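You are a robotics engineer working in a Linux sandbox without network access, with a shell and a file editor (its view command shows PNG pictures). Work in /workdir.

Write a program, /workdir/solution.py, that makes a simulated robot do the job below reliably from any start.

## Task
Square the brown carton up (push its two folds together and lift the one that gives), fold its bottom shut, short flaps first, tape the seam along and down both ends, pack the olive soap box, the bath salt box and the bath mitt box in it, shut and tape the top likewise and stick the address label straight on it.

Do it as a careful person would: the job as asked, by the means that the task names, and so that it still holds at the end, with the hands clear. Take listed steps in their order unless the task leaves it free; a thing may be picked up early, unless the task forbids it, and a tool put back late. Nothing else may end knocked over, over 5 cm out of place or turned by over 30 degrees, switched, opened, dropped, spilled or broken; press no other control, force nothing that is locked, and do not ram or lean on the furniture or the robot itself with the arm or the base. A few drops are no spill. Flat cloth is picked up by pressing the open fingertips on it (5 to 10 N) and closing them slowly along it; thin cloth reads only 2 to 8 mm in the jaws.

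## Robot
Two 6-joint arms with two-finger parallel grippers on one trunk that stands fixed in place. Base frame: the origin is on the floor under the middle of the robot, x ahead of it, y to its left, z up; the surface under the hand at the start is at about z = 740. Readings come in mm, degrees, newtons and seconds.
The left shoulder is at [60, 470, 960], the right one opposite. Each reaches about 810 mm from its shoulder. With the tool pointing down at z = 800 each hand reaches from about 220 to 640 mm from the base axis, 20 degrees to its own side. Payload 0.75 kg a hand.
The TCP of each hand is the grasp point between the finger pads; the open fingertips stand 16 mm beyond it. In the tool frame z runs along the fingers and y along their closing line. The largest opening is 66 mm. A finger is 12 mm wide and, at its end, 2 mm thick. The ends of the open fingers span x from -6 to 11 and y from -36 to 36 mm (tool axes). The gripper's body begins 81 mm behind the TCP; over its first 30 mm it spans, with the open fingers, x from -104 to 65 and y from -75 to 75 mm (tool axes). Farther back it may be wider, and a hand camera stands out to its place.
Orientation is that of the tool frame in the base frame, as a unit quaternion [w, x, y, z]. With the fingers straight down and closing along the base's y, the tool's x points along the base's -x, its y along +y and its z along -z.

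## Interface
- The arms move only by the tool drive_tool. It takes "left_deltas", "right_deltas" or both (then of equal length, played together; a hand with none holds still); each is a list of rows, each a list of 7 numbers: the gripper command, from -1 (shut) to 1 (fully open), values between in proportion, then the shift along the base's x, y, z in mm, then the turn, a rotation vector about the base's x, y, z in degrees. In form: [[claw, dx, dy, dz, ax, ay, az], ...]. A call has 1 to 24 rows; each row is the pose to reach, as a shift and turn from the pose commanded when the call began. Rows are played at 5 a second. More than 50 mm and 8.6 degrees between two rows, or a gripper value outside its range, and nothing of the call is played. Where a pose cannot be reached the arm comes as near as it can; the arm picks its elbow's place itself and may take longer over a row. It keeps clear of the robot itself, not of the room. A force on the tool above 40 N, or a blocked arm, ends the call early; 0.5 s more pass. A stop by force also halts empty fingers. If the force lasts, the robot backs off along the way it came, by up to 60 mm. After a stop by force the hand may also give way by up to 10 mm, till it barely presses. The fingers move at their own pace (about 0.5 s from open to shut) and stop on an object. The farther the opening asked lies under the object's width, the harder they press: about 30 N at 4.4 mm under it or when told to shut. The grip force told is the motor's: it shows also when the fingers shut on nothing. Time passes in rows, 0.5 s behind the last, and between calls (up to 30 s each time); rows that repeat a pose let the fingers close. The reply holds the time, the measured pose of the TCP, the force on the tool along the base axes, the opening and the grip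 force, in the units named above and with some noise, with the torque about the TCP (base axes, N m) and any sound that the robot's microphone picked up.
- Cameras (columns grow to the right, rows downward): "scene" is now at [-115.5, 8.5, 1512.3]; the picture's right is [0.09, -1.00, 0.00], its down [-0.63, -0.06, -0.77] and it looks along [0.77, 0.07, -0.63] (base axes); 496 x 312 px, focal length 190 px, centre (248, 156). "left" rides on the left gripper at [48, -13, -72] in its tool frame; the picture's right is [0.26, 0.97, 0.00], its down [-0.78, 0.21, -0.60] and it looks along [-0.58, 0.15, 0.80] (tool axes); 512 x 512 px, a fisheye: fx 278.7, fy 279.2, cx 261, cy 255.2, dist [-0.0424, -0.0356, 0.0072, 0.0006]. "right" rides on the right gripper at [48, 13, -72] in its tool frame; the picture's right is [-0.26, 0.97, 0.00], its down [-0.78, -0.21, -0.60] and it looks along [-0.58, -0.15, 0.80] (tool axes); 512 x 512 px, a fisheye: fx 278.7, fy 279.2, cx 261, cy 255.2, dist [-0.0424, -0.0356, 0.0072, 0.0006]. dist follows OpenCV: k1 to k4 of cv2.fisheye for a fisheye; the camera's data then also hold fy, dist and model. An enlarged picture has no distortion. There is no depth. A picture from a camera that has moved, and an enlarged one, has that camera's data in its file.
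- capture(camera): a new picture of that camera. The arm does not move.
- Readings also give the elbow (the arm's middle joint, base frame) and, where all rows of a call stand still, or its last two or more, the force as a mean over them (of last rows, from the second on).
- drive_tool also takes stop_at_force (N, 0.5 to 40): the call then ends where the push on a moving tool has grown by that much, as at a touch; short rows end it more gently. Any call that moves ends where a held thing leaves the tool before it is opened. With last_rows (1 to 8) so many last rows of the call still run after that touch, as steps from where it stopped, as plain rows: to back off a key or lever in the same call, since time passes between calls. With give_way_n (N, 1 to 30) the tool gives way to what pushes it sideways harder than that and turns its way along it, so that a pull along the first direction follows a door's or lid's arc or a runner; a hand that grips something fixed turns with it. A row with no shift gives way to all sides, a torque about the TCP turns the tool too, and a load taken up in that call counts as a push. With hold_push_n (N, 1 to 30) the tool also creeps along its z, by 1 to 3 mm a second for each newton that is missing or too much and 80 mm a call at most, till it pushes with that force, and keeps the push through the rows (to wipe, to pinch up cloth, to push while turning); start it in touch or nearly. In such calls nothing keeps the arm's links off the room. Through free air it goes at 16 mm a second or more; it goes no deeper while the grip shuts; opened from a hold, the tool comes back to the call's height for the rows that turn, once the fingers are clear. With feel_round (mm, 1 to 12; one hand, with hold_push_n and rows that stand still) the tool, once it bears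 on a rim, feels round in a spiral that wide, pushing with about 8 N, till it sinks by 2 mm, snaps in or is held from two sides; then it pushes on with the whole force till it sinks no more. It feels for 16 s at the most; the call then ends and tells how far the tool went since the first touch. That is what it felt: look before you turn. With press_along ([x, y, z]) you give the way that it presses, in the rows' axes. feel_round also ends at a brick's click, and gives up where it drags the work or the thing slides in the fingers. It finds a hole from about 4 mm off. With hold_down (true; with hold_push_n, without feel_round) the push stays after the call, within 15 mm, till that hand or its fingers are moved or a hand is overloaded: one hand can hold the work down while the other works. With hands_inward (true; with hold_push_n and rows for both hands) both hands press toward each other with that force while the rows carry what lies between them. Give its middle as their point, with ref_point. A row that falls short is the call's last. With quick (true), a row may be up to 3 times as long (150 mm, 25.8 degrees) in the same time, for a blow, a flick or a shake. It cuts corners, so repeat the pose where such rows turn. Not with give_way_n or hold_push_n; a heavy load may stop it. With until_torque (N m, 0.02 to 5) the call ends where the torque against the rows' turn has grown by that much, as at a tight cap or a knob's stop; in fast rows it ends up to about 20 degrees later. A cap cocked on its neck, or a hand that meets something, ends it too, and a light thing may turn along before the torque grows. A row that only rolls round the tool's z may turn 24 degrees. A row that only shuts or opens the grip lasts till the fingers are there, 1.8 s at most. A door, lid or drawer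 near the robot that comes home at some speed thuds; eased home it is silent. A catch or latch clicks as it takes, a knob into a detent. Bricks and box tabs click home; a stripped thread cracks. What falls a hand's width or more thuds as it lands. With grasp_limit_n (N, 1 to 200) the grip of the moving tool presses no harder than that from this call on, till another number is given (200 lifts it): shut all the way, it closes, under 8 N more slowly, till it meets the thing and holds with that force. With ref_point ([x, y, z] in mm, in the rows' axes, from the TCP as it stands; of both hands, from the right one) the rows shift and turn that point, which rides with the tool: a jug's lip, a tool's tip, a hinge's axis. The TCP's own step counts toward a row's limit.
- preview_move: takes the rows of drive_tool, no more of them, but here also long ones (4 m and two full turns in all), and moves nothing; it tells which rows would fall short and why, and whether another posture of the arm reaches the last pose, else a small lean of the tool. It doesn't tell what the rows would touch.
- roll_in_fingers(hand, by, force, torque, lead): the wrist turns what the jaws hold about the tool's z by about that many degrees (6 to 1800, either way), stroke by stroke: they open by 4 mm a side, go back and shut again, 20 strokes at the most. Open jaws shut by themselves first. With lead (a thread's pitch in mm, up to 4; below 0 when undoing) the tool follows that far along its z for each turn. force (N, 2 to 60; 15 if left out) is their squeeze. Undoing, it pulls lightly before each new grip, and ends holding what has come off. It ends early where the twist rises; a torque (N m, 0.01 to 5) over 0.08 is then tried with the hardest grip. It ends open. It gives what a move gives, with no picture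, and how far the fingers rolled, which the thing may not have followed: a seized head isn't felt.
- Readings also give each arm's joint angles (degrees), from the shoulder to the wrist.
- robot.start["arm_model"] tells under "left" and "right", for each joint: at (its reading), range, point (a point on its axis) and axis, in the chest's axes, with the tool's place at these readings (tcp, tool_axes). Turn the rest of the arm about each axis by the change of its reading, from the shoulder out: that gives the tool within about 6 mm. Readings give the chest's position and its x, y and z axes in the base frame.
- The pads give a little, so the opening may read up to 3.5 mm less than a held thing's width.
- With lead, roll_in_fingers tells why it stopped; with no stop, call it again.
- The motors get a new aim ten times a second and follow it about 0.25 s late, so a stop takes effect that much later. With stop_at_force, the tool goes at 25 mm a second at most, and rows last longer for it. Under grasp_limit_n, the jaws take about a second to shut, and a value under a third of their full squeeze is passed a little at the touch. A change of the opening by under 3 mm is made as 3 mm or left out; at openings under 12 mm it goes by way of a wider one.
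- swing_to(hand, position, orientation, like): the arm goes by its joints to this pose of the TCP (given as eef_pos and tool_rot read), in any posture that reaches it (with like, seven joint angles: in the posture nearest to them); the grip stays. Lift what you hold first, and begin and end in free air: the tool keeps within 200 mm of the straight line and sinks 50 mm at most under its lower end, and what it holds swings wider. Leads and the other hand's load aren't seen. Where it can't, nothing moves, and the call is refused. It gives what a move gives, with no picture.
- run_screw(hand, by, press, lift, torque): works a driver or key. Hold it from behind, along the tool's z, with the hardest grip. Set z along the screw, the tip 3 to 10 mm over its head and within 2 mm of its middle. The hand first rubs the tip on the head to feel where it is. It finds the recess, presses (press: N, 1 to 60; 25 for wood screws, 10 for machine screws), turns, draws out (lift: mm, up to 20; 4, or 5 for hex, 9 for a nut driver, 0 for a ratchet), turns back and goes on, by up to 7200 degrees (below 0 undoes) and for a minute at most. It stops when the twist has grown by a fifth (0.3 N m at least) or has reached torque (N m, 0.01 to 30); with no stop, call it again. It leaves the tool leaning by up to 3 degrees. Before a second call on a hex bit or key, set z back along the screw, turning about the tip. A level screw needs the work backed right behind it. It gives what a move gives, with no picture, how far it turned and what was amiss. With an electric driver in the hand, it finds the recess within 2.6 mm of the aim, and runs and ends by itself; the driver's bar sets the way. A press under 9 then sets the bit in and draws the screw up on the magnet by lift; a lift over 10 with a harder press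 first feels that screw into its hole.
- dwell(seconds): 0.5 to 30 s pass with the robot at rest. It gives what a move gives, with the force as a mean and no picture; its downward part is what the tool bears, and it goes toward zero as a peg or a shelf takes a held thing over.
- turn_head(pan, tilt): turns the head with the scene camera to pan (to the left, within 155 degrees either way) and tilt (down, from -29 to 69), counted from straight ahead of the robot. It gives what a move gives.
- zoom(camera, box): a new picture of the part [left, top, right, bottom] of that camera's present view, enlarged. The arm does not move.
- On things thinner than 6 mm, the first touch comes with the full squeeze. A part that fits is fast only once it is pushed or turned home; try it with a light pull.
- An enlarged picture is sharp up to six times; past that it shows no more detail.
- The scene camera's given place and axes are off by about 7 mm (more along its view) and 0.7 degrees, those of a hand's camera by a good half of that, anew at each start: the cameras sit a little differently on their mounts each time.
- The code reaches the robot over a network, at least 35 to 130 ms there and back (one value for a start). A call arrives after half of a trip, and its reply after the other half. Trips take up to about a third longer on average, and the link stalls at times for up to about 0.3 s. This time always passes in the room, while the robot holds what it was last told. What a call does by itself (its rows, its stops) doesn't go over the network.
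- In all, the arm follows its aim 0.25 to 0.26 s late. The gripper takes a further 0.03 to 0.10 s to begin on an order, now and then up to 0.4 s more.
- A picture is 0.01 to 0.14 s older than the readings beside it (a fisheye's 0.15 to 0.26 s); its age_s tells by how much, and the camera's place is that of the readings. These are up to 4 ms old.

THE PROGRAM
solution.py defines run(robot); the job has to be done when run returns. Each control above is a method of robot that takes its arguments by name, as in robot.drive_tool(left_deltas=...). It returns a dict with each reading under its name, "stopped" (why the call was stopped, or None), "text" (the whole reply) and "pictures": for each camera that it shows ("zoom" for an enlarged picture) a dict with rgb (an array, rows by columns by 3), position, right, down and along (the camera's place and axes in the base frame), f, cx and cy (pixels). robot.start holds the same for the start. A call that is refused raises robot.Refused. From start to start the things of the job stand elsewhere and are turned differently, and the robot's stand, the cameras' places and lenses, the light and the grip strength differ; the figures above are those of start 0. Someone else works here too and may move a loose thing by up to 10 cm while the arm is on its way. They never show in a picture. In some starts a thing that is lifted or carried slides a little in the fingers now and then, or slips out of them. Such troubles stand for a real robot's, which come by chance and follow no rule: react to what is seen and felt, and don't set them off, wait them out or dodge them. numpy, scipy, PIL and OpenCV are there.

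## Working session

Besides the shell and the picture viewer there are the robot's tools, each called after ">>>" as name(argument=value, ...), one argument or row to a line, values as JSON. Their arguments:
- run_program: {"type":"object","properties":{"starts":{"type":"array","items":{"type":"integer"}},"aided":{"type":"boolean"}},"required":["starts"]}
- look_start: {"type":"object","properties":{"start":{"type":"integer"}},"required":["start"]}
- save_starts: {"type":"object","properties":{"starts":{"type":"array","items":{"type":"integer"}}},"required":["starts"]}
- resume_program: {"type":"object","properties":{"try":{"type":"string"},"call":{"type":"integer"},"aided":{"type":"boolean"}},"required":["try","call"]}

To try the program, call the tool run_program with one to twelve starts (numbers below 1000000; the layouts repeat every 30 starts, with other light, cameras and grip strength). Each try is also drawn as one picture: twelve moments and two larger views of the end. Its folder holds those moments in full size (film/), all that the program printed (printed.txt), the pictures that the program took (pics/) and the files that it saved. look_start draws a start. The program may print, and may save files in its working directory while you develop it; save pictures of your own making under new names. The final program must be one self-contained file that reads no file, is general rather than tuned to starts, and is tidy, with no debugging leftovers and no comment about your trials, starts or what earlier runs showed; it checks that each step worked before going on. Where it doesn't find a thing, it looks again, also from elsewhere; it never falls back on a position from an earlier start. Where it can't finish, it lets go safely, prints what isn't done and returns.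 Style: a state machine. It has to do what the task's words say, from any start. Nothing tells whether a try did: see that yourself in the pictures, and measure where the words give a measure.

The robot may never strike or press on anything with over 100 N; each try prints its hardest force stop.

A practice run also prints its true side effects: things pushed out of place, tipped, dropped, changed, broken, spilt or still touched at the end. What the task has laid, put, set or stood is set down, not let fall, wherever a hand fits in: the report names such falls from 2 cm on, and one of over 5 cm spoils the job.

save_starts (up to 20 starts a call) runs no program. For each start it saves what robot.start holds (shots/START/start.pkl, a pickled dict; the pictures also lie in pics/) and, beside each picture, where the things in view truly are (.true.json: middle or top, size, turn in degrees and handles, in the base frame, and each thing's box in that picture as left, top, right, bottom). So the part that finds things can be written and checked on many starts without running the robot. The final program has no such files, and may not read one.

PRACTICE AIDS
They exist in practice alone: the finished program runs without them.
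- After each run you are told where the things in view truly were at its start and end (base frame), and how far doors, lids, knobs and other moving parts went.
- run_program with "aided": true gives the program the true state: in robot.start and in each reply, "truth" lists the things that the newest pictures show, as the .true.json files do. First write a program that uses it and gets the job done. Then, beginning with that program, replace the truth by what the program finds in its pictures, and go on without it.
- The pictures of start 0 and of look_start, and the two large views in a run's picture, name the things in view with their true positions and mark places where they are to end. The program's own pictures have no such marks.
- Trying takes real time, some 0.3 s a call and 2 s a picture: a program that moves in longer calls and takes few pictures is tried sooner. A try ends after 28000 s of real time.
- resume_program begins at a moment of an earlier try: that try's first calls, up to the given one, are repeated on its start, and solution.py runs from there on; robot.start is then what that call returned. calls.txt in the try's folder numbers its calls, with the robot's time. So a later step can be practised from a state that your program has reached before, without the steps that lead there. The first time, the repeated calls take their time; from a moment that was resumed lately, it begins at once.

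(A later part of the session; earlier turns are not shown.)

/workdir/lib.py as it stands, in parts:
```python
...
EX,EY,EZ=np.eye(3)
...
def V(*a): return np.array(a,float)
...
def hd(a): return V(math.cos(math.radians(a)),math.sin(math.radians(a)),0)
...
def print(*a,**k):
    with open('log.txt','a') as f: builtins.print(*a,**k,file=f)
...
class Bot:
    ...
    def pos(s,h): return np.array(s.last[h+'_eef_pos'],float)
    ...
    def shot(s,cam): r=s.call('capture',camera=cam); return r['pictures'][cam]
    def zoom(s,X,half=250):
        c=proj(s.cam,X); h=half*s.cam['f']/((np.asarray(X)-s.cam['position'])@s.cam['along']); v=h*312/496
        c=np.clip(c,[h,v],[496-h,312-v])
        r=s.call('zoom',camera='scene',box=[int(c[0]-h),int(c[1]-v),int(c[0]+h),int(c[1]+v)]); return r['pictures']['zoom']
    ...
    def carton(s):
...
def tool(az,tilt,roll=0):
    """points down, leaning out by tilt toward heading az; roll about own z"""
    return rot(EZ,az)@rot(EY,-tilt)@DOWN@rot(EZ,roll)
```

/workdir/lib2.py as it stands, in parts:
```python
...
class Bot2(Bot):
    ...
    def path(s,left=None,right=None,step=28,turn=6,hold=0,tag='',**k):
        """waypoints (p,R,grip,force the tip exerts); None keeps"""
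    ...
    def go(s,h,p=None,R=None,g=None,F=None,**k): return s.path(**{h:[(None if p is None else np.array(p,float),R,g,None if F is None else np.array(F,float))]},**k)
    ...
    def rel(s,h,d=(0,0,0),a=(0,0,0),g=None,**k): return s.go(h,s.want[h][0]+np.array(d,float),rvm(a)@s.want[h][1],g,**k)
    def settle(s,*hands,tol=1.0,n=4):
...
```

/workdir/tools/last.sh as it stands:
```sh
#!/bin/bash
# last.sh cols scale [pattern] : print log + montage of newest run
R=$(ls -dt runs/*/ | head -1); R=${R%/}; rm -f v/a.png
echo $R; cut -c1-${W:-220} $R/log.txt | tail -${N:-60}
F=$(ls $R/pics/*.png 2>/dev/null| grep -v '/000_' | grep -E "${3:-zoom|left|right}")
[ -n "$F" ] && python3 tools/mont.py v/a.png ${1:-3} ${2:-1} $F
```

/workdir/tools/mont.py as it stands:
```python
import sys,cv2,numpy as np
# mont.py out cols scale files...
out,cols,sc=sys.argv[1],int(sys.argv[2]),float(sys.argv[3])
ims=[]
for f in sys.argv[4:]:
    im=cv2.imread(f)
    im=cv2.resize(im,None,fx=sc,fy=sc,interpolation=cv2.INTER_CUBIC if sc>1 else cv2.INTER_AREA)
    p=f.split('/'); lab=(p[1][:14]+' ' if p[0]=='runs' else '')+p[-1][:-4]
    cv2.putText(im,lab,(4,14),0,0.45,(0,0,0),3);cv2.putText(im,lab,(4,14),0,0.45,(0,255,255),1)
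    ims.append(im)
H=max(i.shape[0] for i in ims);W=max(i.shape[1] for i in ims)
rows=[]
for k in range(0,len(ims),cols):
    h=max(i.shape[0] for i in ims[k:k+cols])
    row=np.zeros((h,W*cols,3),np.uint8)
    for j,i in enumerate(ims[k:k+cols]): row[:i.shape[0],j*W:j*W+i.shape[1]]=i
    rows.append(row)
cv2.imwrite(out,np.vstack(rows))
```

View /workdir/v/a.png

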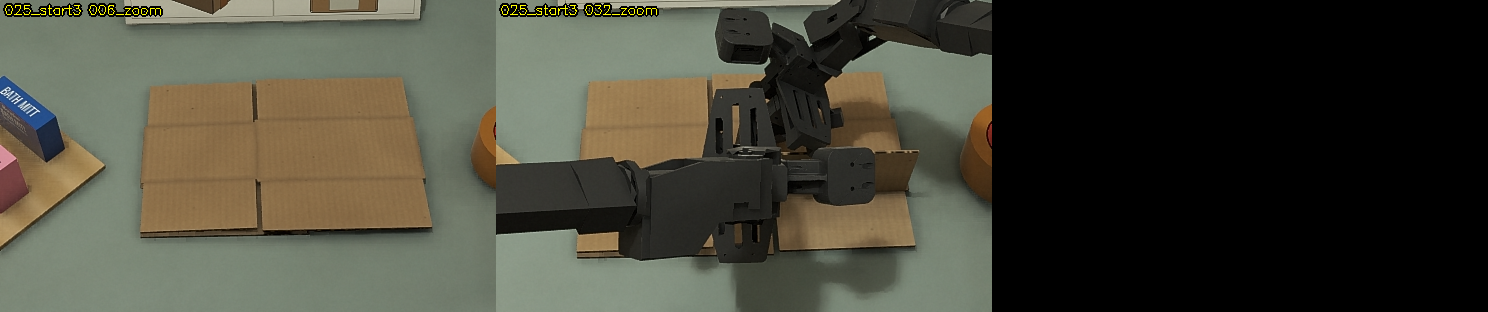

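```bash
cd /workdir
cat > solution.py <<'E'
import sys; sys.path.insert(0,'/workdir')
from lib2 import *
def run(robot):
    b=Bot2(robot,('025',32)); b.cut=200
    C=V(480,22,740); yaw=-89; u=hd(yaw); v=hd(yaw+90)
    b.quiet=True
    b.go('right',F=(0,0,0)); b.rel('right',(0,0,60))
    def tip(X,R,T,d):
        s,c=math.sin(math.radians(T)),math.cos(math.radians(T))
        return X-d*(16*s+2*c)+EZ*(16*c-2*s)
    R=b.want['left'][1]; P=tip(C+70*u-104*v+EZ*(6.3-1.2),R,44,v)
    b.path(left=[(P-30*v+EZ*12,None),(P+EZ*6,None),(P-EZ*1,None)],step=8); b.quiet=False; b.go('left',b.pos('left'),F=(0,0,-18)); b.quiet=True
    T=24; R=tool(yaw+180,T,90); H=C+100*u-25*v+EZ*3.5
    b.go('right',tip(H+152*u+EZ*70,R,T,-u),R); b.go('right',tip(H+152*u+EZ*6,R,T,-u)); b.go('right',tip(H+152*u-EZ*5,R,T,-u),step=4,hold=1)
    dz=b.pos('right')[2]-tip(H-EZ*1.9,R,T,-u)[2]; print('dz',dz)
    b.go('right',tip(H+150*u+EZ*(4+dz),R,T,-u),step=4); b.settle('right'); b.shot('scene'); b.quiet=False
    def arc(a,fr,ft,r=138):
        s,c=math.sin(math.radians(a)),math.cos(math.radians(a)); e=c*u+s*EZ
        return (tip(H+r*e+EZ*dz,R,T,-u),None,None,-fr*e+ft*(c*EZ-s*u))
    b.path(right=arc(1.6,0,0),step=4); b.path(right=arc(1.6,9,0)); b.carton()
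    for a in (5,10,20,30,45,60,75,90):
        b.path(right=arc(a,8 if a<40 else 4,2),step=5); b.carton()
    b.zoom(C+70*u,300)
    for a in (75,60,45,30):
        b.path(right=arc(a,0,0,132),step=8); b.carton()
    b.zoom(C+70*u,300)
E
python3 tools/dry.py 3
```

```text
dry done 30
```

>>> resume_program(
  try="025_start3",
  call=32,
  aided=true,
)

```text
start 3: the program ran to its end; ended at 90 s after 27 calls; force stops 0; side effects: parcel front bottom is still touched; picture: runs/026_start3/film.png
truly, at the start (base frame, mm): olive soap box middle [395.0, 375.0, 776.0], turned -132.0 degrees; brown carton inside top [439.0, 23.0, 813.0], turned -89.0 degrees; bath salt box middle [426.0, 293.0, 781.0], turned -132.0 degrees; bath mitt box middle [507.0, 267.0, 779.0], turned -132.0 degrees; address label middle [475.0, -552.0, 815.0], turned -69.0 degrees; brown carton back bottom flap middle [400.0, -118.0, 751.0], turned to 0.0 degrees (shut 90.0, open 0.0); brown carton back wall middle [484.0, -116.0, 751.0], turned to 178.0 degrees (shut 90.0, open 0.0); brown carton front bottom flap middle [397.0, 22.0, 742.0], turned to 0.0 degrees (shut 90.0, open 0.0); brown carton left bottom flap middle [400.0, 52.0, 748.0], turned to 0.0 degrees (shut 90.0, open 0.0); brown carton left wall middle [480.0, 54.0, 748.0], turned to 2.0 degrees (shut 90.0, open 0.0); brown carton back top flap middle [568.0, -114.0, 751.0], turned to 0.0 degrees (shut 90.0, open 0.0); red tape gun middle [432.0, -338.0, 769.0], turned -8.0 degrees; gift board middle [439.0, 308.0, 744.0], turned -132.0 degrees; brown carton front top flap middle [565.0, 26.0, 742.0], turned to 0.0 degrees (shut 90.0, open 0.0); brown carton left top flap middle [560.0, 56.0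, 748.0], turned to 0.0 degrees (shut 90.0, open 0.0)
truly, at the end (base frame, mm): brown carton middle [480.0, 22.0, 742.0], turned -89.0 degrees; olive soap box middle [395.0, 375.0, 776.0], turned -132.0 degrees; brown carton inside top [438.0, 21.0, 814.0], turned -89.0 degrees; bath salt box middle [426.0, 293.0, 781.0], turned -132.0 degrees; bath mitt box middle [507.0, 267.0, 779.0], turned -132.0 degrees; address label middle [475.0, -552.0, 815.0], turned -69.0 degrees; brown carton front bottom flap middle [397.0, 20.0, 742.0], turned to -0.1 degrees (shut 90.0, open 0.0); brown carton back bottom flap middle [408.0, -119.0, 774.0], turned to -40.9 degrees (shut 90.0, open 0.0); brown carton left bottom flap middle [400.0, 51.0, 748.0], turned to 0.0 degrees (shut 90.0, open 0.0); brown carton right bottom flap middle [404.0, -150.0, 744.0], turned to -0.1 degrees (shut 90.0, open 0.0); brown carton back wall middle [483.0, -118.0, 751.0], turned to 178.0 degrees (shut 90.0, open 0.0); red tape gun middle [434.0, -336.0, 769.0], turned -9.0 degrees; brown carton left wall middle [480.0, 52.0, 748.0], turned to 2.0 degrees (shut 90.0, open 0.0); brown carton back top flap middle [567.0, -116.0, 751.0], turned to 0.0 degrees (shut 90.0, open 0.0); brown carton front top flap middle [564.0, 23.0, 742.0], turned to 0.0 degrees (shut 90.0, open 0.0); brown carton left top flap middle [560.0, 53.0, 748.0], turned to 0.0 degrees (shut 90.0, open 0.0)
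truly, parts that move: brown carton back bottom flap turns from 90 (shut) to 0 (open) degrees: 0 at the start, -84.1 to 0.6 on the way, -40.9 at the end; brown carton back wall turns from 90 (shut) to 0 (open) degrees: 178 at the start, 178 to 178 on the way, 178 at the end; brown carton front bottom flap turns from 90 (shut) to 0 (open) degrees: 0 at the start, -0.1 to 0 on the way, -0.1 at the end; brown carton left bottom flap turns from 90 (shut) to 0 (open) degrees: 0 at the start, 0 to 0 on the way, 0 at the end; brown carton left wall turns from 90 (shut) to 0 (open) degrees: 2 at the start, 2 to 2 on the way, 2 at the end; brown carton back top flap turns from 90 (shut) to 0 (open) degrees: 0 at the start, 0 to 0 on the way, 0 at the end; brown carton front top flap turns from 90 (shut) to 0 (open) degrees: 0 at the start, 0 to 0 on the way, 0 at the end; brown carton left top flap turns from 90 (shut) to 0 (open) degrees: 0 at the start, 0 to 0 on the way, 0 at the end
```

```bash
cd /workdir && tools/last.sh 3 1 '0[4-9]._zoom'
```

```text
runs/026_start3
[36]  L p(366,-49,755) e(0.7,0.3,-0.6) F(5,-12,23) f(-1,1,-17) w0 
dz 6.7967459638699665
[44]  R p(460,-225,771) e(0.8,-0.5,3.1) F(-7,-3,3) f(3,2,-5) w0 
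[45]  R p(445,-191,775) e(-14.4,33.8,7.3) F(2,1,-3) f(-1,-1,-1) w0 
   T[45] BBF=-41 LW=2
[46]  R p(448,-193,784) e(-11.1,30.8,7.9) F(3,2,-5) f(-2,-1,0) w0 
   T[46] BBF=-41 LW=2
[47]  R p(448,-193,795) e(-11.1,29.7,6.8) F(3,1,-7) f(-2,-1,1) w0 
   T[47] BBF=-41 LW=2
[48]  R p(444,-188,816) e(-14.7,28.9,5.1) F(1,0,-5) f(0,0,-1) w0 
   T[48] BBF=-41 LW=2
[49]  R p(443,-179,836) e(-16.4,27.1,2.7) F(0,0,-6) f(1,0,-1) w0 
   T[49] BBF=-41 LW=2
[50]  R p(449,-170,864) e(-9.6,14.3,2.6) F(1,1,-5) f(2,2,-3) w0 
   T[50] BBF=-41 LW=2
[51]  R p(448,-143,886) e(-10.1,12.8,1.9) F(-8,-5,0) f(2,2,-3) w0 
   T[51] BBF=-41 LW=2
[52]  R p(449,-114,897) e(-8.7,8.5,-0.8) F(-7,-5,-1) f(2,2,-3) w0 
   T[52] BBF=-41 LW=2
[53]  R p(450,-82,900) e(-7.0,5.0,-2.6) F(-9,-7,-1) f(2,2,-3) w0 
   T[53] BBF=-41 LW=2
[55]  R p(458,-121,894) e(0.0,-0.5,1.9) F(10,7,-1) f(2,2,-2) w0 
   T[55] BBF=-41 LW=2 C(480,22,742) yaw=-89 tilt=0
[56]  R p(459,-153,880) e(0.8,-0.3,1.5) F(10,6,-3) f(0,0,-1) w0 
   T[56] BBF=-41 LW=2 C(480,22,742) yaw=-89 tilt=0
[57]  R p(459,-181,859) e(0.7,-0.6,1.7) F(10,5,-2) f(1,1,-2) w0 
   T[57] BBF=-41 LW=2 C(480,22,742) yaw=-89 tilt=0
[58]  R p(460,-201,833) e(0.7,0.2,3.3) F(1,1,3) f(2,2,-4) w0 
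   T[58] BBF=-41 LW=2 C(480,22,742) yaw=-89 tilt=0
```

View /workdir/v/a.png

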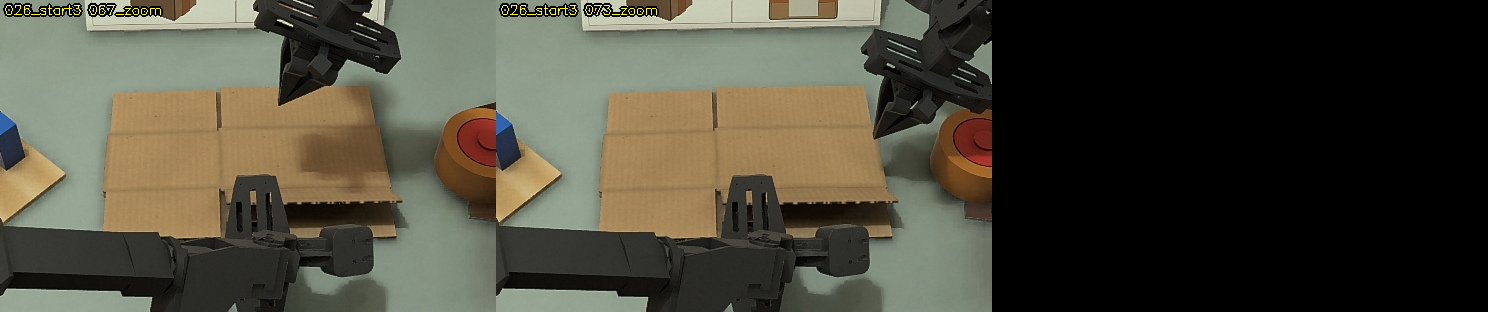

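```bash
cd /workdir; echo ------; cat lib.py
```

```text
------
import numpy as np, pickle, os, math
from scipy.spatial.transform import Rotation as Rot
np.set_printoptions(precision=1,suppress=True,linewidth=200)
EX,EY,EZ=np.eye(3)
SH={'left':np.array([60.,470,960]),'right':np.array([60.,-470,960])}
UP,FORE,HAND=305.9,300.0,199.7
def V(*a): return np.array(a,float)
def unit(v): v=np.asarray(v,float); return v/np.linalg.norm(v)
def rot(ax,deg): return Rot.from_rotvec(unit(ax)*np.radians(deg)).as_matrix()
def q2m(q): return Rot.from_quat([q[1],q[2],q[3],q[0]]).as_matrix()
def m2q(R): x,y,z,w=Rot.from_matrix(R).as_quat(); return [w,x,y,z]
def rv(R): return np.degrees(Rot.from_matrix(R).as_rotvec())
def rvm(v): return Rot.from_rotvec(np.radians(v)).as_matrix()
def frame(z,y=None,x=None):
    z=unit(z)
    if y is not None:
        y=unit(np.asarray(y,float)-z*(z@y)); return np.column_stack([np.cross(y,z),y,z])
    x=unit(np.asarray(x,float)-z*(z@x)); return np.column_stack([x,np.cross(z,x),z])
def hd(a): return V(math.cos(math.radians(a)),math.sin(math.radians(a)),0)
def ik(side,p,R,flip=False):
    """joint angles as read (6), or None"""
    sg=1 if side=='right' else -1
    w=p-HAND*R[:,2]-SH[side]; r=math.hypot(w[0],w[1]); d=math.hypot(r,w[2])
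    if d>=UP+FORE or d<60: return None
    az=math.atan2(w[1],w[0]); el=math.atan2(w[2],r)
    a=math.acos((UP*UP+d*d-FORE*FORE)/(2*UP*d)); b=math.acos((UP*UP+FORE*FORE-d*d)/(2*UP*FORE))
    up=el+a; fo=up-(math.pi-b)
    j2=90-math.degrees(up)-11.31; j3=-math.degrees(fo)-j2+90
    ra=V(math.cos(az),math.sin(az),0); f=ra*math.cos(fo)+EZ*math.sin(fo); n=V(-ra[1],ra[0],0); dn=np.cross(n,f)
    z=R[:,2]; j5=math.acos(np.clip(z@f,-1,1)); j4=math.atan2(z@n,z@dn)
    if flip: j5=-j5; j4=(j4+2*math.pi)%(2*math.pi)-math.pi
    ax=n*math.cos(j4)-dn*math.sin(j4)
    j6=math.atan2(R[:,1]@np.cross(z,ax),R[:,1]@ax)
    return V(sg*math.degrees(az),j2,j3,sg*math.degrees(j4),math.degrees(j5),sg*math.degrees(j6))
def fk(side,j):
    sg=1 if side=='right' else -1
    up=math.radians(90-11.31-j[1]); fo=math.radians(90-j[1]-j[2]); A=rot(EZ,sg*j[0]); ra=A[:,0]
    w=SH[side]+UP*(ra*math.cos(up)+EZ*math.sin(up))+FORE*(ra*math.cos(fo)+EZ*math.sin(fo))
    R=A@rot(EY,-math.degrees(fo))@rot(EX,sg*j[3])@rot(EY,j[4])@np.column_stack([-EZ,EY,EX])@rot(EZ,sg*j[5])
    return w+HAND*R[:,2],R
LO=V(-175,-104,2,-175,-105,-175);HI=V(175,70,178,175,126,175)
def margin(side,p,R):
    j=ik(side,p,R)
    return -99 if j is None else min((j-LO).min(),(HI-j).min())
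def proj(p,X):
    d=np.asarray(X,float)-p['position']; x,y,z=d@p['right'],d@p['down'],d@p['along']
    if p.get('model')=='fisheye':
        r=np.hypot(x,y); t=np.arctan2(r,z); k=p['dist']; td=t*(1+k[0]*t**2+k[1]*t**4+k[2]*t**6+k[3]*t**8)
        return np.stack([p['cx']+p['f']*td*x/r,p['cy']+p['fy']*td*y/r],-1)
    return np.stack([p['cx']+p['f']*x/z,p['cy']+p['f']*y/z],-1)
import builtins
def print(*a,**k):
    with open('log.txt','a') as f: builtins.print(*a,**k,file=f)
def ii(v): return '('+','.join(str(int(round(x))) for x in v)+')'
class Bot:
    def __init__(s,robot,state=None):
        s.r=robot; s.last=robot.start; s.n=0; s.truth={}; s.cam=None; s.mem={}; s.quiet=False
        s.cmd={h:(s.pos(h),s.ori(h)) for h in SH}; s.grip={h:1.0 for h in SH}
        if state:
            run,call=state
            d=pickle.load(open(f'/workdir/runs/{run}/state.pkl','rb'))
            s.hist={k:v for k,v in d.items() if k<=call}
            s.cmd,s.grip,s.cam,s.mem,s.truth=pickle.loads(d[call]); s.n=call
        else: s.hist={}; s.note(robot.start)
    def pos(s,h): return np.array(s.last[h+'_eef_pos'],float)
    def ori(s,h): return q2m(s.last[h+'_tool_rot'])
    def note(s,r):
        for t in r.get('truth') or []: s.truth[t['name']]=dict(t,call=s.n)
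        if 'scene' in r.get('pictures',{}): s.cam={k:v for k,v in r['pictures']['scene'].items() if k!='rgb'}
    def save(s):
        s.hist[s.n]=pickle.dumps((s.cmd,s.grip,s.cam,s.mem,s.truth)); pickle.dump(s.hist,open('state.pkl','wb'))
    def call(s,name,**k):
        r=getattr(s.r,name)(**k); s.n+=1; s.note(r)
        if 'left_eef_pos' in r: s.last=r
        s.save(); return r
    def extra(s,r):
        keys=('stops so far','time_s','left_','right_','chest','head pan','left joints allow','right joints allow')
        return ' | '.join(l[:getattr(s,'cut',130)] for l in r['text'].split('\n') if not l.startswith(keys))
    def rep(s,tag,hands,r):
        if s.quiet and not r['stopped'] and not s.extra(r): return
        o=f"[{s.n}] t={r.get('time_s')} {tag}"
        for h in hands:
            o+=f" {h[0].upper()} p{ii(s.pos(h))} e{ii(s.pos(h)-s.cmd[h][0])} F{ii(r[h+'_force'])} w{r[h+'_width']:.0f}"
        print(o,s.extra(r))
    def swing(s,h,p,R):
        j=ik(h,p,R); k={} if j is None else {'like':[j[0],j[1],0,*j[2:]]}
        r=s.call('swing_to',hand=h,position=[float(v) for v in p],orientation=[float(v) for v in m2q(R)],**k)
        s.cmd[h]=(np.array(p,float),R); s.save(); s.rep('swing',[h],r); return r
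    def path(s,left=None,right=None,step=30,turn=7,hold=0,tag='',**k):
        """waypoints: lists of (p,R[,grip]); None keeps"""
        W={h:(w if isinstance(w,list) else [w]) for h,w in (('left',left),('right',right)) if w is not None}
        n=max(len(w) for w in W.values()); rows={h:[] for h in W}; cur={h:(*s.cmd[h],s.grip[h]) for h in W}
        for i in range(n):
            nx={}
            for h,w in W.items():
                t=tuple(w[min(i,len(w)-1)])+(None,None); nx[h]=tuple(c if v is None else v for c,v in zip(cur[h],t))
            m=max(1,*[max(math.ceil(np.linalg.norm(nx[h][0]-cur[h][0])/step-1e-6),math.ceil(np.linalg.norm(rv(nx[h][1]@cur[h][1].T))/turn-1e-6)) for h in W])
            for h in W:
                d=rv(nx[h][1]@cur[h][1].T)
                for j in range(1,m+1): rows[h].append((cur[h][0]+(nx[h][0]-cur[h][0])*j/m,rvm(d*j/m)@cur[h][1],nx[h][2]))
            cur=nx
        for h in W:
            rows[h]+=[rows[h][-1]]*hold
            mg=min(margin(h,p,R) for p,R,g in rows[h])
            if mg<1: print('   ! margin',h,round(mg,1))
        N=len(rows[h])
        for a in range(0,N,24):
            arg={h+'_deltas':[[float(g),*map(float,p-s.cmd[h][0]),*map(float,rv(R@s.cmd[h][1].T))] for p,R,g in rows[h][a:a+24]] for h in W}
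            r=s.call('drive_tool',**arg,**k)
            for h in W:
                p,R,g=rows[h][a:a+24][-1]; s.cmd[h]=(p,R); s.grip[h]=g
            s.rep(tag,list(W),r)
            if r['stopped']:
                for h in W: s.cmd[h]=(s.pos(h),s.ori(h))
                s.save(); return r
            s.save()
        return r
    def go(s,h,p=None,R=None,g=None,**k): return s.path(**{h:[(None if p is None else np.array(p,float),R,g)]},**k)
    def settle(s,h,p,R=None,tol=1.5,n=3,**k):
        for i in range(n):
            e=np.asarray(p)-s.pos(h); a=V(0,0,0) if R is None else rv(R@s.ori(h).T)
            if np.linalg.norm(e)<tol: break
            s.go(h,s.cmd[h][0]+e,rvm(a*0.8)@s.cmd[h][1],tag='settle',**k)
    def touch(s,h,d,dist=25,f=5,step=2):
        return s.rel(h,unit(d)*dist,step=step,stop_at_force=f,tag='touch')
    def rel(s,h,d=(0,0,0),a=(0,0,0),g=None,**k): return s.go(h,s.cmd[h][0]+np.array(d,float),rvm(a)@s.cmd[h][1],g,**k)
    def hzoom(s,h,box): return s.call('zoom',camera=h,box=box)['pictures']['zoom']
    def shot(s,cam): r=s.call('capture',camera=cam); return r['pictures'][cam]
    def zoom(s,X,half=250):
        c=proj(s.cam,X); h=half*s.cam['f']/((np.asarray(X)-s.cam['position'])@s.cam['along']); v=h*312/496
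        c=np.clip(c,[h,v],[496-h,312-v])
        r=s.call('zoom',camera='scene',box=[int(c[0]-h),int(c[1]-v),int(c[0]+h),int(c[1]+v)]); return r['pictures']['zoom']
    def head(s,pan,tilt): s.call('turn_head',pan=pan,tilt=tilt); return s.shot('scene')
    def ang(s,n='left wall'): return s.truth['brown carton '+n]['now']
    def carton(s):
        o=f'   T[{s.n}]'
        for n,t in s.truth.items():
            if n.startswith('brown carton') and t['call']==s.n:
                nm=''.join(w[0] for w in n.split()[2:]).upper()
                if 'now' in t: o+=f" {nm}={t['now']:.0f}" if abs(t['now'])>0.6 and nm not in('BW','RW') else ''
                elif nm=='': o+=f" C{ii(t['centre'])} yaw={t['yaw']:.0f} tilt={t['tilt']}"
                else: pass
        print(o)

DOWN=frame(-EZ,y=EY)
PARK={'left':V(250,650,1100),'right':V(250,-650,1100)}
def tool(az,tilt,roll=0):
    """points down, leaning out by tilt toward heading az; roll about own z"""
    return rot(EZ,az)@rot(EY,-tilt)@DOWN@rot(EZ,roll)
```

```bash
cd /workdir; cat lib2.py; echo ------; cat solution.py; echo -----; cat tools/dry.py; echo ----; cat tools/last.sh
```

```text
from lib import *
def droop(h,j):
    """gravity sag and friction of the joints, degrees"""
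    sg=1 if h=='right' else -1
    p,R=fk(h,j); ra=hd(sg*j[0]); n=np.cross(EZ,ra); fo=math.radians(90-j[1]-j[2])
    f=ra*math.cos(fo)+EZ*math.sin(fo); a5=rot(f,sg*j[3])@n
    ax=np.array([n,sg*f,a5,sg*R[:,2]]); z=ax@np.cross(R[:,2],-EZ); x=ax@np.cross(R[:,0],-EZ)
    u=math.sin(math.radians(j[1]+11.31)); c=math.cos(fo)
    g=V(0,-0.168+0.948*u+0.78*c+0.132*z[0],0.168+0.228*c+0.138*z[0],-0.03+0.468*z[1]-0.048*x[1],-0.017+0.14*z[2]-0.077*x[2],-0.02-0.17*x[3])
    return g,V(0.13,0.216+0.519*abs(g[1]),0.42,0.15+0.19*abs(g[3]),0.23,0.14)
class Bot2(Bot):
    def __init__(s,robot,state=None):
        s.want={}; s.lean={}; s.trim={}
        s.r=robot; s.last=robot.start; s.n=0; s.truth={}; s.cam=None; s.mem={}; s.quiet=False; s.cut=130
        s.cmd={h:(s.pos(h),s.ori(h)) for h in SH}; s.grip={h:1.0 for h in SH}
        for h in SH: s.want[h]=s.cmd[h]; s.lean[h]=np.zeros(6); s.trim[h]=np.zeros(6)
        if state:
            run,call=state
            import glob
            d=pickle.load(open(glob.glob(f'/workdir/runs/{run}*/state.pkl')[0],'rb'))
            s.hist={k:v for k,v in d.items() if k<=call}
            s.cmd,s.grip,s.cam,s.mem,s.truth,s.want,s.lean,s.trim=pickle.loads(d[call]); s.n=call
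        else: s.hist={}; s.note(robot.start)
    def save(s):
        s.hist[s.n]=pickle.dumps((s.cmd,s.grip,s.cam,s.mem,s.truth,s.want,s.lean,s.trim)); pickle.dump(s.hist,open('state.pkl','wb'))
    def rep(s,tag,hands,r):
        with open('loads.pkl','ab') as f:
            for h in hands: pickle.dump((s.n,h,s.cmd[h],s.pos(h),s.ori(h),r[h+'_force'],r[h+'_torque'],r['stopped']),f)
        if s.quiet and not r['stopped'] and not s.extra(r): return
        o=f"[{s.n}] {tag}"
        for h in hands:
            e=s.pos(h)-s.want[h][0]
            o+=f" {h[0].upper()} p{ii(s.pos(h))} e({e[0]:.1f},{e[1]:.1f},{e[2]:.1f}) F{ii(r[h+'_force'])} f{ii(s.force(h))} w{r[h+'_width']:.0f}"
        print(o,s.extra(r))
    def q(s,h): return ik(h,s.pos(h),s.ori(h))
    def swing(s,h,p,R):
        j=ik(h,p,R); q0=s.q(h); g,f=droop(h,j)
        s.lean[h]=np.sign(j-q0) if q0 is not None else np.zeros(6); s.trim[h]=np.zeros(6)
        c=fk(h,j-g+0.9*f*s.lean[h])
        r=s.call('swing_to',hand=h,position=[float(v) for v in c[0]],orientation=[float(v) for v in m2q(c[1])],like=[j[0],j[1],0,*j[2:]])
        s.cmd[h]=c; s.want[h]=(np.array(p,float),R); s.mem['F'+h]=V(0,0,0); s.save(); s.rep('swing',[h],r); return r
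    def path(s,left=None,right=None,step=28,turn=6,hold=0,tag='',**k):
        """waypoints (p,R,grip,force the tip exerts); None keeps"""
        W={h:(w if isinstance(w,list) else [w]) for h,w in (('left',left),('right',right)) if w is not None}
        n=max(len(w) for w in W.values()); rows={h:[] for h in W}
        cur={h:(*s.want[h],s.grip[h],s.mem.get('F'+h,V(0,0,0))) for h in W}
        for i in range(n):
            nx={}
            for h,w in W.items():
                t=tuple(w[min(i,len(w)-1)])+(None,)*3; nx[h]=tuple(c if v is None else v for c,v in zip(cur[h],t))
            m=max(1,*[max(math.ceil(np.linalg.norm(nx[h][0]-cur[h][0])/step-1e-6),math.ceil(np.linalg.norm(nx[h][3]-cur[h][3])/4-1e-6),math.ceil(np.linalg.norm(rv(nx[h][1]@cur[h][1].T))/turn-1e-6)) for h in W])
            for h in W:
                d=rv(nx[h][1]@cur[h][1].T)
                for j in range(1,m+1): rows[h].append((cur[h][0]+(nx[h][0]-cur[h][0])*j/m,rvm(d*j/m)@cur[h][1],nx[h][2],cur[h][3]+(nx[h][3]-cur[h][3])*j/m))
            cur=nx
        C={h:[] for h in W}
        for h in W:
            rows[h]+=[rows[h][-1]]*hold
            mg=min(margin(h,r[0],r[1]) for r in rows[h])
            if mg<1: print('   ! margin',h,round(mg,1),ik(h,*rows[h][-1][:2]))
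            flex=lambda q,F:jac(h,q)[:3].T@F*3.283/KJ if F.any() else 0
            q0=ik(h,*s.want[h]); lean=s.lean[h]
            if q0 is not None: q0=q0+flex(q0,s.mem.get('F'+h,V(0,0,0)))
            for p,R,gr,F in rows[h]:
                q=ik(h,p,R)
                if q is None: raise RuntimeError(f'unreachable {h} {p}')
                g,f=droop(h,q); q=q+flex(q,F)
                if q0 is not None: lean=np.clip(lean+(q-q0)/0.08,-1,1)
                q0=q; C[h].append((*fk(h,q-g+0.9*f*lean+s.trim[h]),gr,lean))
        N=len(rows[h])
        for a in range(0,N,24):
            arg={h+'_deltas':[[float(g),*map(float,p-s.cmd[h][0]),*map(float,rv(R@s.cmd[h][1].T))] for p,R,g,l in C[h][a:a+24]] for h in W}
            r=s.call('drive_tool',**arg,**k); e=min(a+24,N)-1
            if r['stopped']:
                import re
                m=re.search(r'stopped in row (\d+)',r['text']); e=min(a+int(m.group(1))-1,e) if m else e
            for h in W:
                p,R,g,l=C[h][e]; s.cmd[h]=(p,R); s.grip[h]=g; s.lean[h]=l; s.want[h]=rows[h][e][:2]; s.mem['F'+h]=rows[h][e][3]
            s.rep(tag,list(W),r)
            if r['stopped']:
                for h in W:
                    s.want[h]=(s.pos(h),s.ori(h)); s.mem['F'+h]=V(0,0,0)
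                    if 'now the measured' in r['text']: s.cmd[h]=s.want[h]
                s.save(); return r
            s.save()
        return r
    def go(s,h,p=None,R=None,g=None,F=None,**k): return s.path(**{h:[(None if p is None else np.array(p,float),R,g,None if F is None else np.array(F,float))]},**k)
    def force(s,h):
        """what the tip exerts, from how far the arm is held back"""
        return s.mem.get('F'+h,0)+np.linalg.solve(compliance(h,s.q(h)),s.want[h][0]-s.pos(h))
    def rel(s,h,d=(0,0,0),a=(0,0,0),g=None,**k): return s.go(h,s.want[h][0]+np.array(d,float),rvm(a)@s.want[h][1],g,**k)
    def settle(s,*hands,tol=1.0,n=4):
        for i in range(n):
            todo=[h for h in hands if np.linalg.norm(s.pos(h)-s.want[h][0])>tol]
            if not todo: break
            for h in todo:
                e=ik(h,*s.want[h])-s.q(h); g,f=droop(h,s.q(h))
                for j in range(6):
                    if abs(e[j])<0.05: continue
                    if e[j]*s.lean[h][j]>0 and abs(s.lean[h][j])>0.5: s.trim[h][j]+=e[j]
                    else: s.lean[h][j]=np.sign(e[j])*0.8
            s.path(**{h:[(None,None)] for h in todo},tag='settle')
def jac(h,j):
    """6x6: TCP shift (mm) and turn (deg) per degree of each joint"""
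    p,R=fk(h,j); J=np.zeros((6,6))
    for k in range(6):
        d=np.zeros(6); d[k]=0.01; p2,R2=fk(h,j+d); J[:3,k]=(p2-p)/0.01; J[3:,k]=rv(R2@R.T)/0.01
    return J
KJ=V(55,265,227,25,110,10)
def compliance(h,q):
    J=jac(h,q)[:3]*180/np.pi; return J@np.diag(1/KJ)@J.T/1000
------
import sys; sys.path.insert(0,'/workdir')
from lib2 import *
def run(robot):
    b=Bot2(robot,('025',32)); b.cut=200
    C=V(480,22,740); yaw=-89; u=hd(yaw); v=hd(yaw+90)
    b.quiet=True
    b.go('right',F=(0,0,0)); b.rel('right',(0,0,60))
    def tip(X,R,T,d):
        s,c=math.sin(math.radians(T)),math.cos(math.radians(T))
        return X-d*(16*s+2*c)+EZ*(16*c-2*s)
    R=b.want['left'][1]; P=tip(C+70*u-104*v+EZ*(6.3-1.2),R,44,v)
    b.path(left=[(P-30*v+EZ*12,None),(P+EZ*6,None),(P-EZ*1,None)],step=8); b.quiet=False; b.go('left',b.pos('left'),F=(0,0,-18)); b.quiet=True
    T=24; R=tool(yaw+180,T,90); H=C+100*u-25*v+EZ*3.5
    b.go('right',tip(H+152*u+EZ*70,R,T,-u),R); b.go('right',tip(H+152*u+EZ*6,R,T,-u)); b.go('right',tip(H+152*u-EZ*5,R,T,-u),step=4,hold=1)
    dz=b.pos('right')[2]-tip(H-EZ*1.9,R,T,-u)[2]; print('dz',dz)
    b.go('right',tip(H+150*u+EZ*(4+dz),R,T,-u),step=4); b.settle('right'); b.shot('scene'); b.quiet=False
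    def arc(a,fr,ft,r=138):
        s,c=math.sin(math.radians(a)),math.cos(math.radians(a)); e=c*u+s*EZ
        return (tip(H+r*e+EZ*dz,R,T,-u),None,None,-fr*e+ft*(c*EZ-s*u))
    b.path(right=arc(1.6,0,0),step=4); b.path(right=arc(1.6,9,0)); b.carton()
    for a in (5,10,20,30,45,60,75,90):
        b.path(right=arc(a,8 if a<40 else 4,2),step=5); b.carton()
    b.zoom(C+70*u,300)
    for a in (75,60,45,30):
        b.path(right=arc(a,0,0,132),step=8); b.carton()
    b.zoom(C+70*u,300)
-----
"""kinematic dry run of solution.py: dry.py [start]"""
import sys,os,pickle,runpy,glob,json; sys.path.insert(0,'/workdir')
import lib2,lib,numpy as np,builtins
os.makedirs('/tmp/dry',exist_ok=True); os.chdir('/tmp/dry'); open('log.txt','w').close()
st=pickle.load(open(f'/workdir/shots/{sys.argv[1] if len(sys.argv)>1 else 3}/start.pkl','rb'))
d=json.load(open(glob.glob(f'/workdir/shots/{sys.argv[1] if len(sys.argv)>1 else 3}/pics/*scene.true.json')[0])); st['truth']=d if isinstance(d,list) else d['things']
class M:
    start=st
    class Refused(Exception): pass
    def __getattr__(s,n):
        def f(**k):
            if n=='drive_tool':
                for key in ('left_deltas','right_deltas'):
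                    p=np.zeros(7)
                    for r in k.get(key,[]):
                        if np.linalg.norm(np.array(r[1:4])-p[1:4])>50 or np.linalg.norm(lib.rv(lib.rvm(r[4:])@lib.rvm(p[4:]).T))>(24 if k.get('quick') else 8.6): builtins.print('ROW TOO LONG',key,np.round(np.array(r)-p,1))
                        p=np.array(r)
            r=dict(st,text='',stopped=None,truth=[]); r['pictures']=dict(st['pictures'],zoom=st['pictures']['scene']); return r
        return f
lib2.Bot2.pos=lambda s,h:s.want[h][0] if h in s.want else np.array(s.last[h+'_eef_pos'])
lib2.Bot2.ori=lambda s,h:s.want[h][1] if h in s.want else lib.q2m(s.last[h+'_tool_rot'])
lib2.Bot2.save=lambda s:None
try: runpy.run_path('/workdir/solution.py')['run'](M())
finally:
    L=open('log.txt').read().split('\n')
    for i,l in enumerate(L):
        if '!' in l or 'DRY' in l: builtins.print(l,'<-',L[min(i+1,len(L)-1)][:70])
    builtins.print('dry done',len(L))
----
#!/bin/bash
# last.sh cols scale [pattern] : print log + montage of newest run
R=$(ls -dt runs/*/ | head -1); R=${R%/}; rm -f v/a.png
echo $R; cut -c1-${W:-220} $R/log.txt | tail -${N:-60}
F=$(ls $R/pics/*.png 2>/dev/null| grep -v '/000_' | grep -E "${3:-zoom|left|right}")
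[ -n "$F" ] && python3 tools/mont.py v/a.png ${1:-3} ${2:-1} $F
```

```bash
cd /workdir; cat > solution.py <<'EOF'
import sys; sys.path.insert(0,'/workdir')
from lib2 import *
def run(robot):
    b=Bot2(robot,('026',36)); b.cut=200
    C=V(480,22,740); yaw=-89; u=hd(yaw); v=hd(yaw+90)
    b.quiet=True
    def tip(X,R,T,d):
        s,c=math.sin(math.radians(T)),math.cos(math.radians(T))
        return X-d*(16*s+2*c)+EZ*(16*c-2*s)
    T=12; R=tool(yaw+180,T,90); H=C+100*u-40*v+EZ*3.5
    b.go('right',tip(H+152*u+EZ*70,R,T,-u),R); b.go('right',tip(H+152*u+EZ*6,R,T,-u)); b.go('right',tip(H+152*u-EZ*5,R,T,-u),step=4,hold=1)
    dz=b.pos('right')[2]-tip(H-EZ*1.9,R,T,-u)[2]; print('dz',dz)
    b.go('right',tip(H+150*u+EZ*(1+dz),R,T,-u),step=4); b.settle('right'); b.shot('scene'); b.quiet=False
    def arc(a,fr,ft,r=138):
        s,c=math.sin(math.radians(a)),math.cos(math.radians(a)); e=c*u+s*EZ
        return (tip(H+r*e+EZ*dz,R,T,-u),None,None,-fr*e+ft*(c*EZ-s*u))
    b.path(right=arc(0.4,0,0),step=4); b.path(right=arc(0.4,6,0)); b.carton()
    for a in (5,10,20,30,45,60,75,90):
        b.path(right=arc(a,6 if a<40 else 3,2),step=5); b.carton()
    b.zoom(C+70*u,300)
    for a in (75,60,45,30):
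        b.path(right=arc(a,0,0,128),step=8); b.carton()
    b.zoom(C+70*u,300)
EOF
python3 tools/dry.py
```

```text
dry done 29
```

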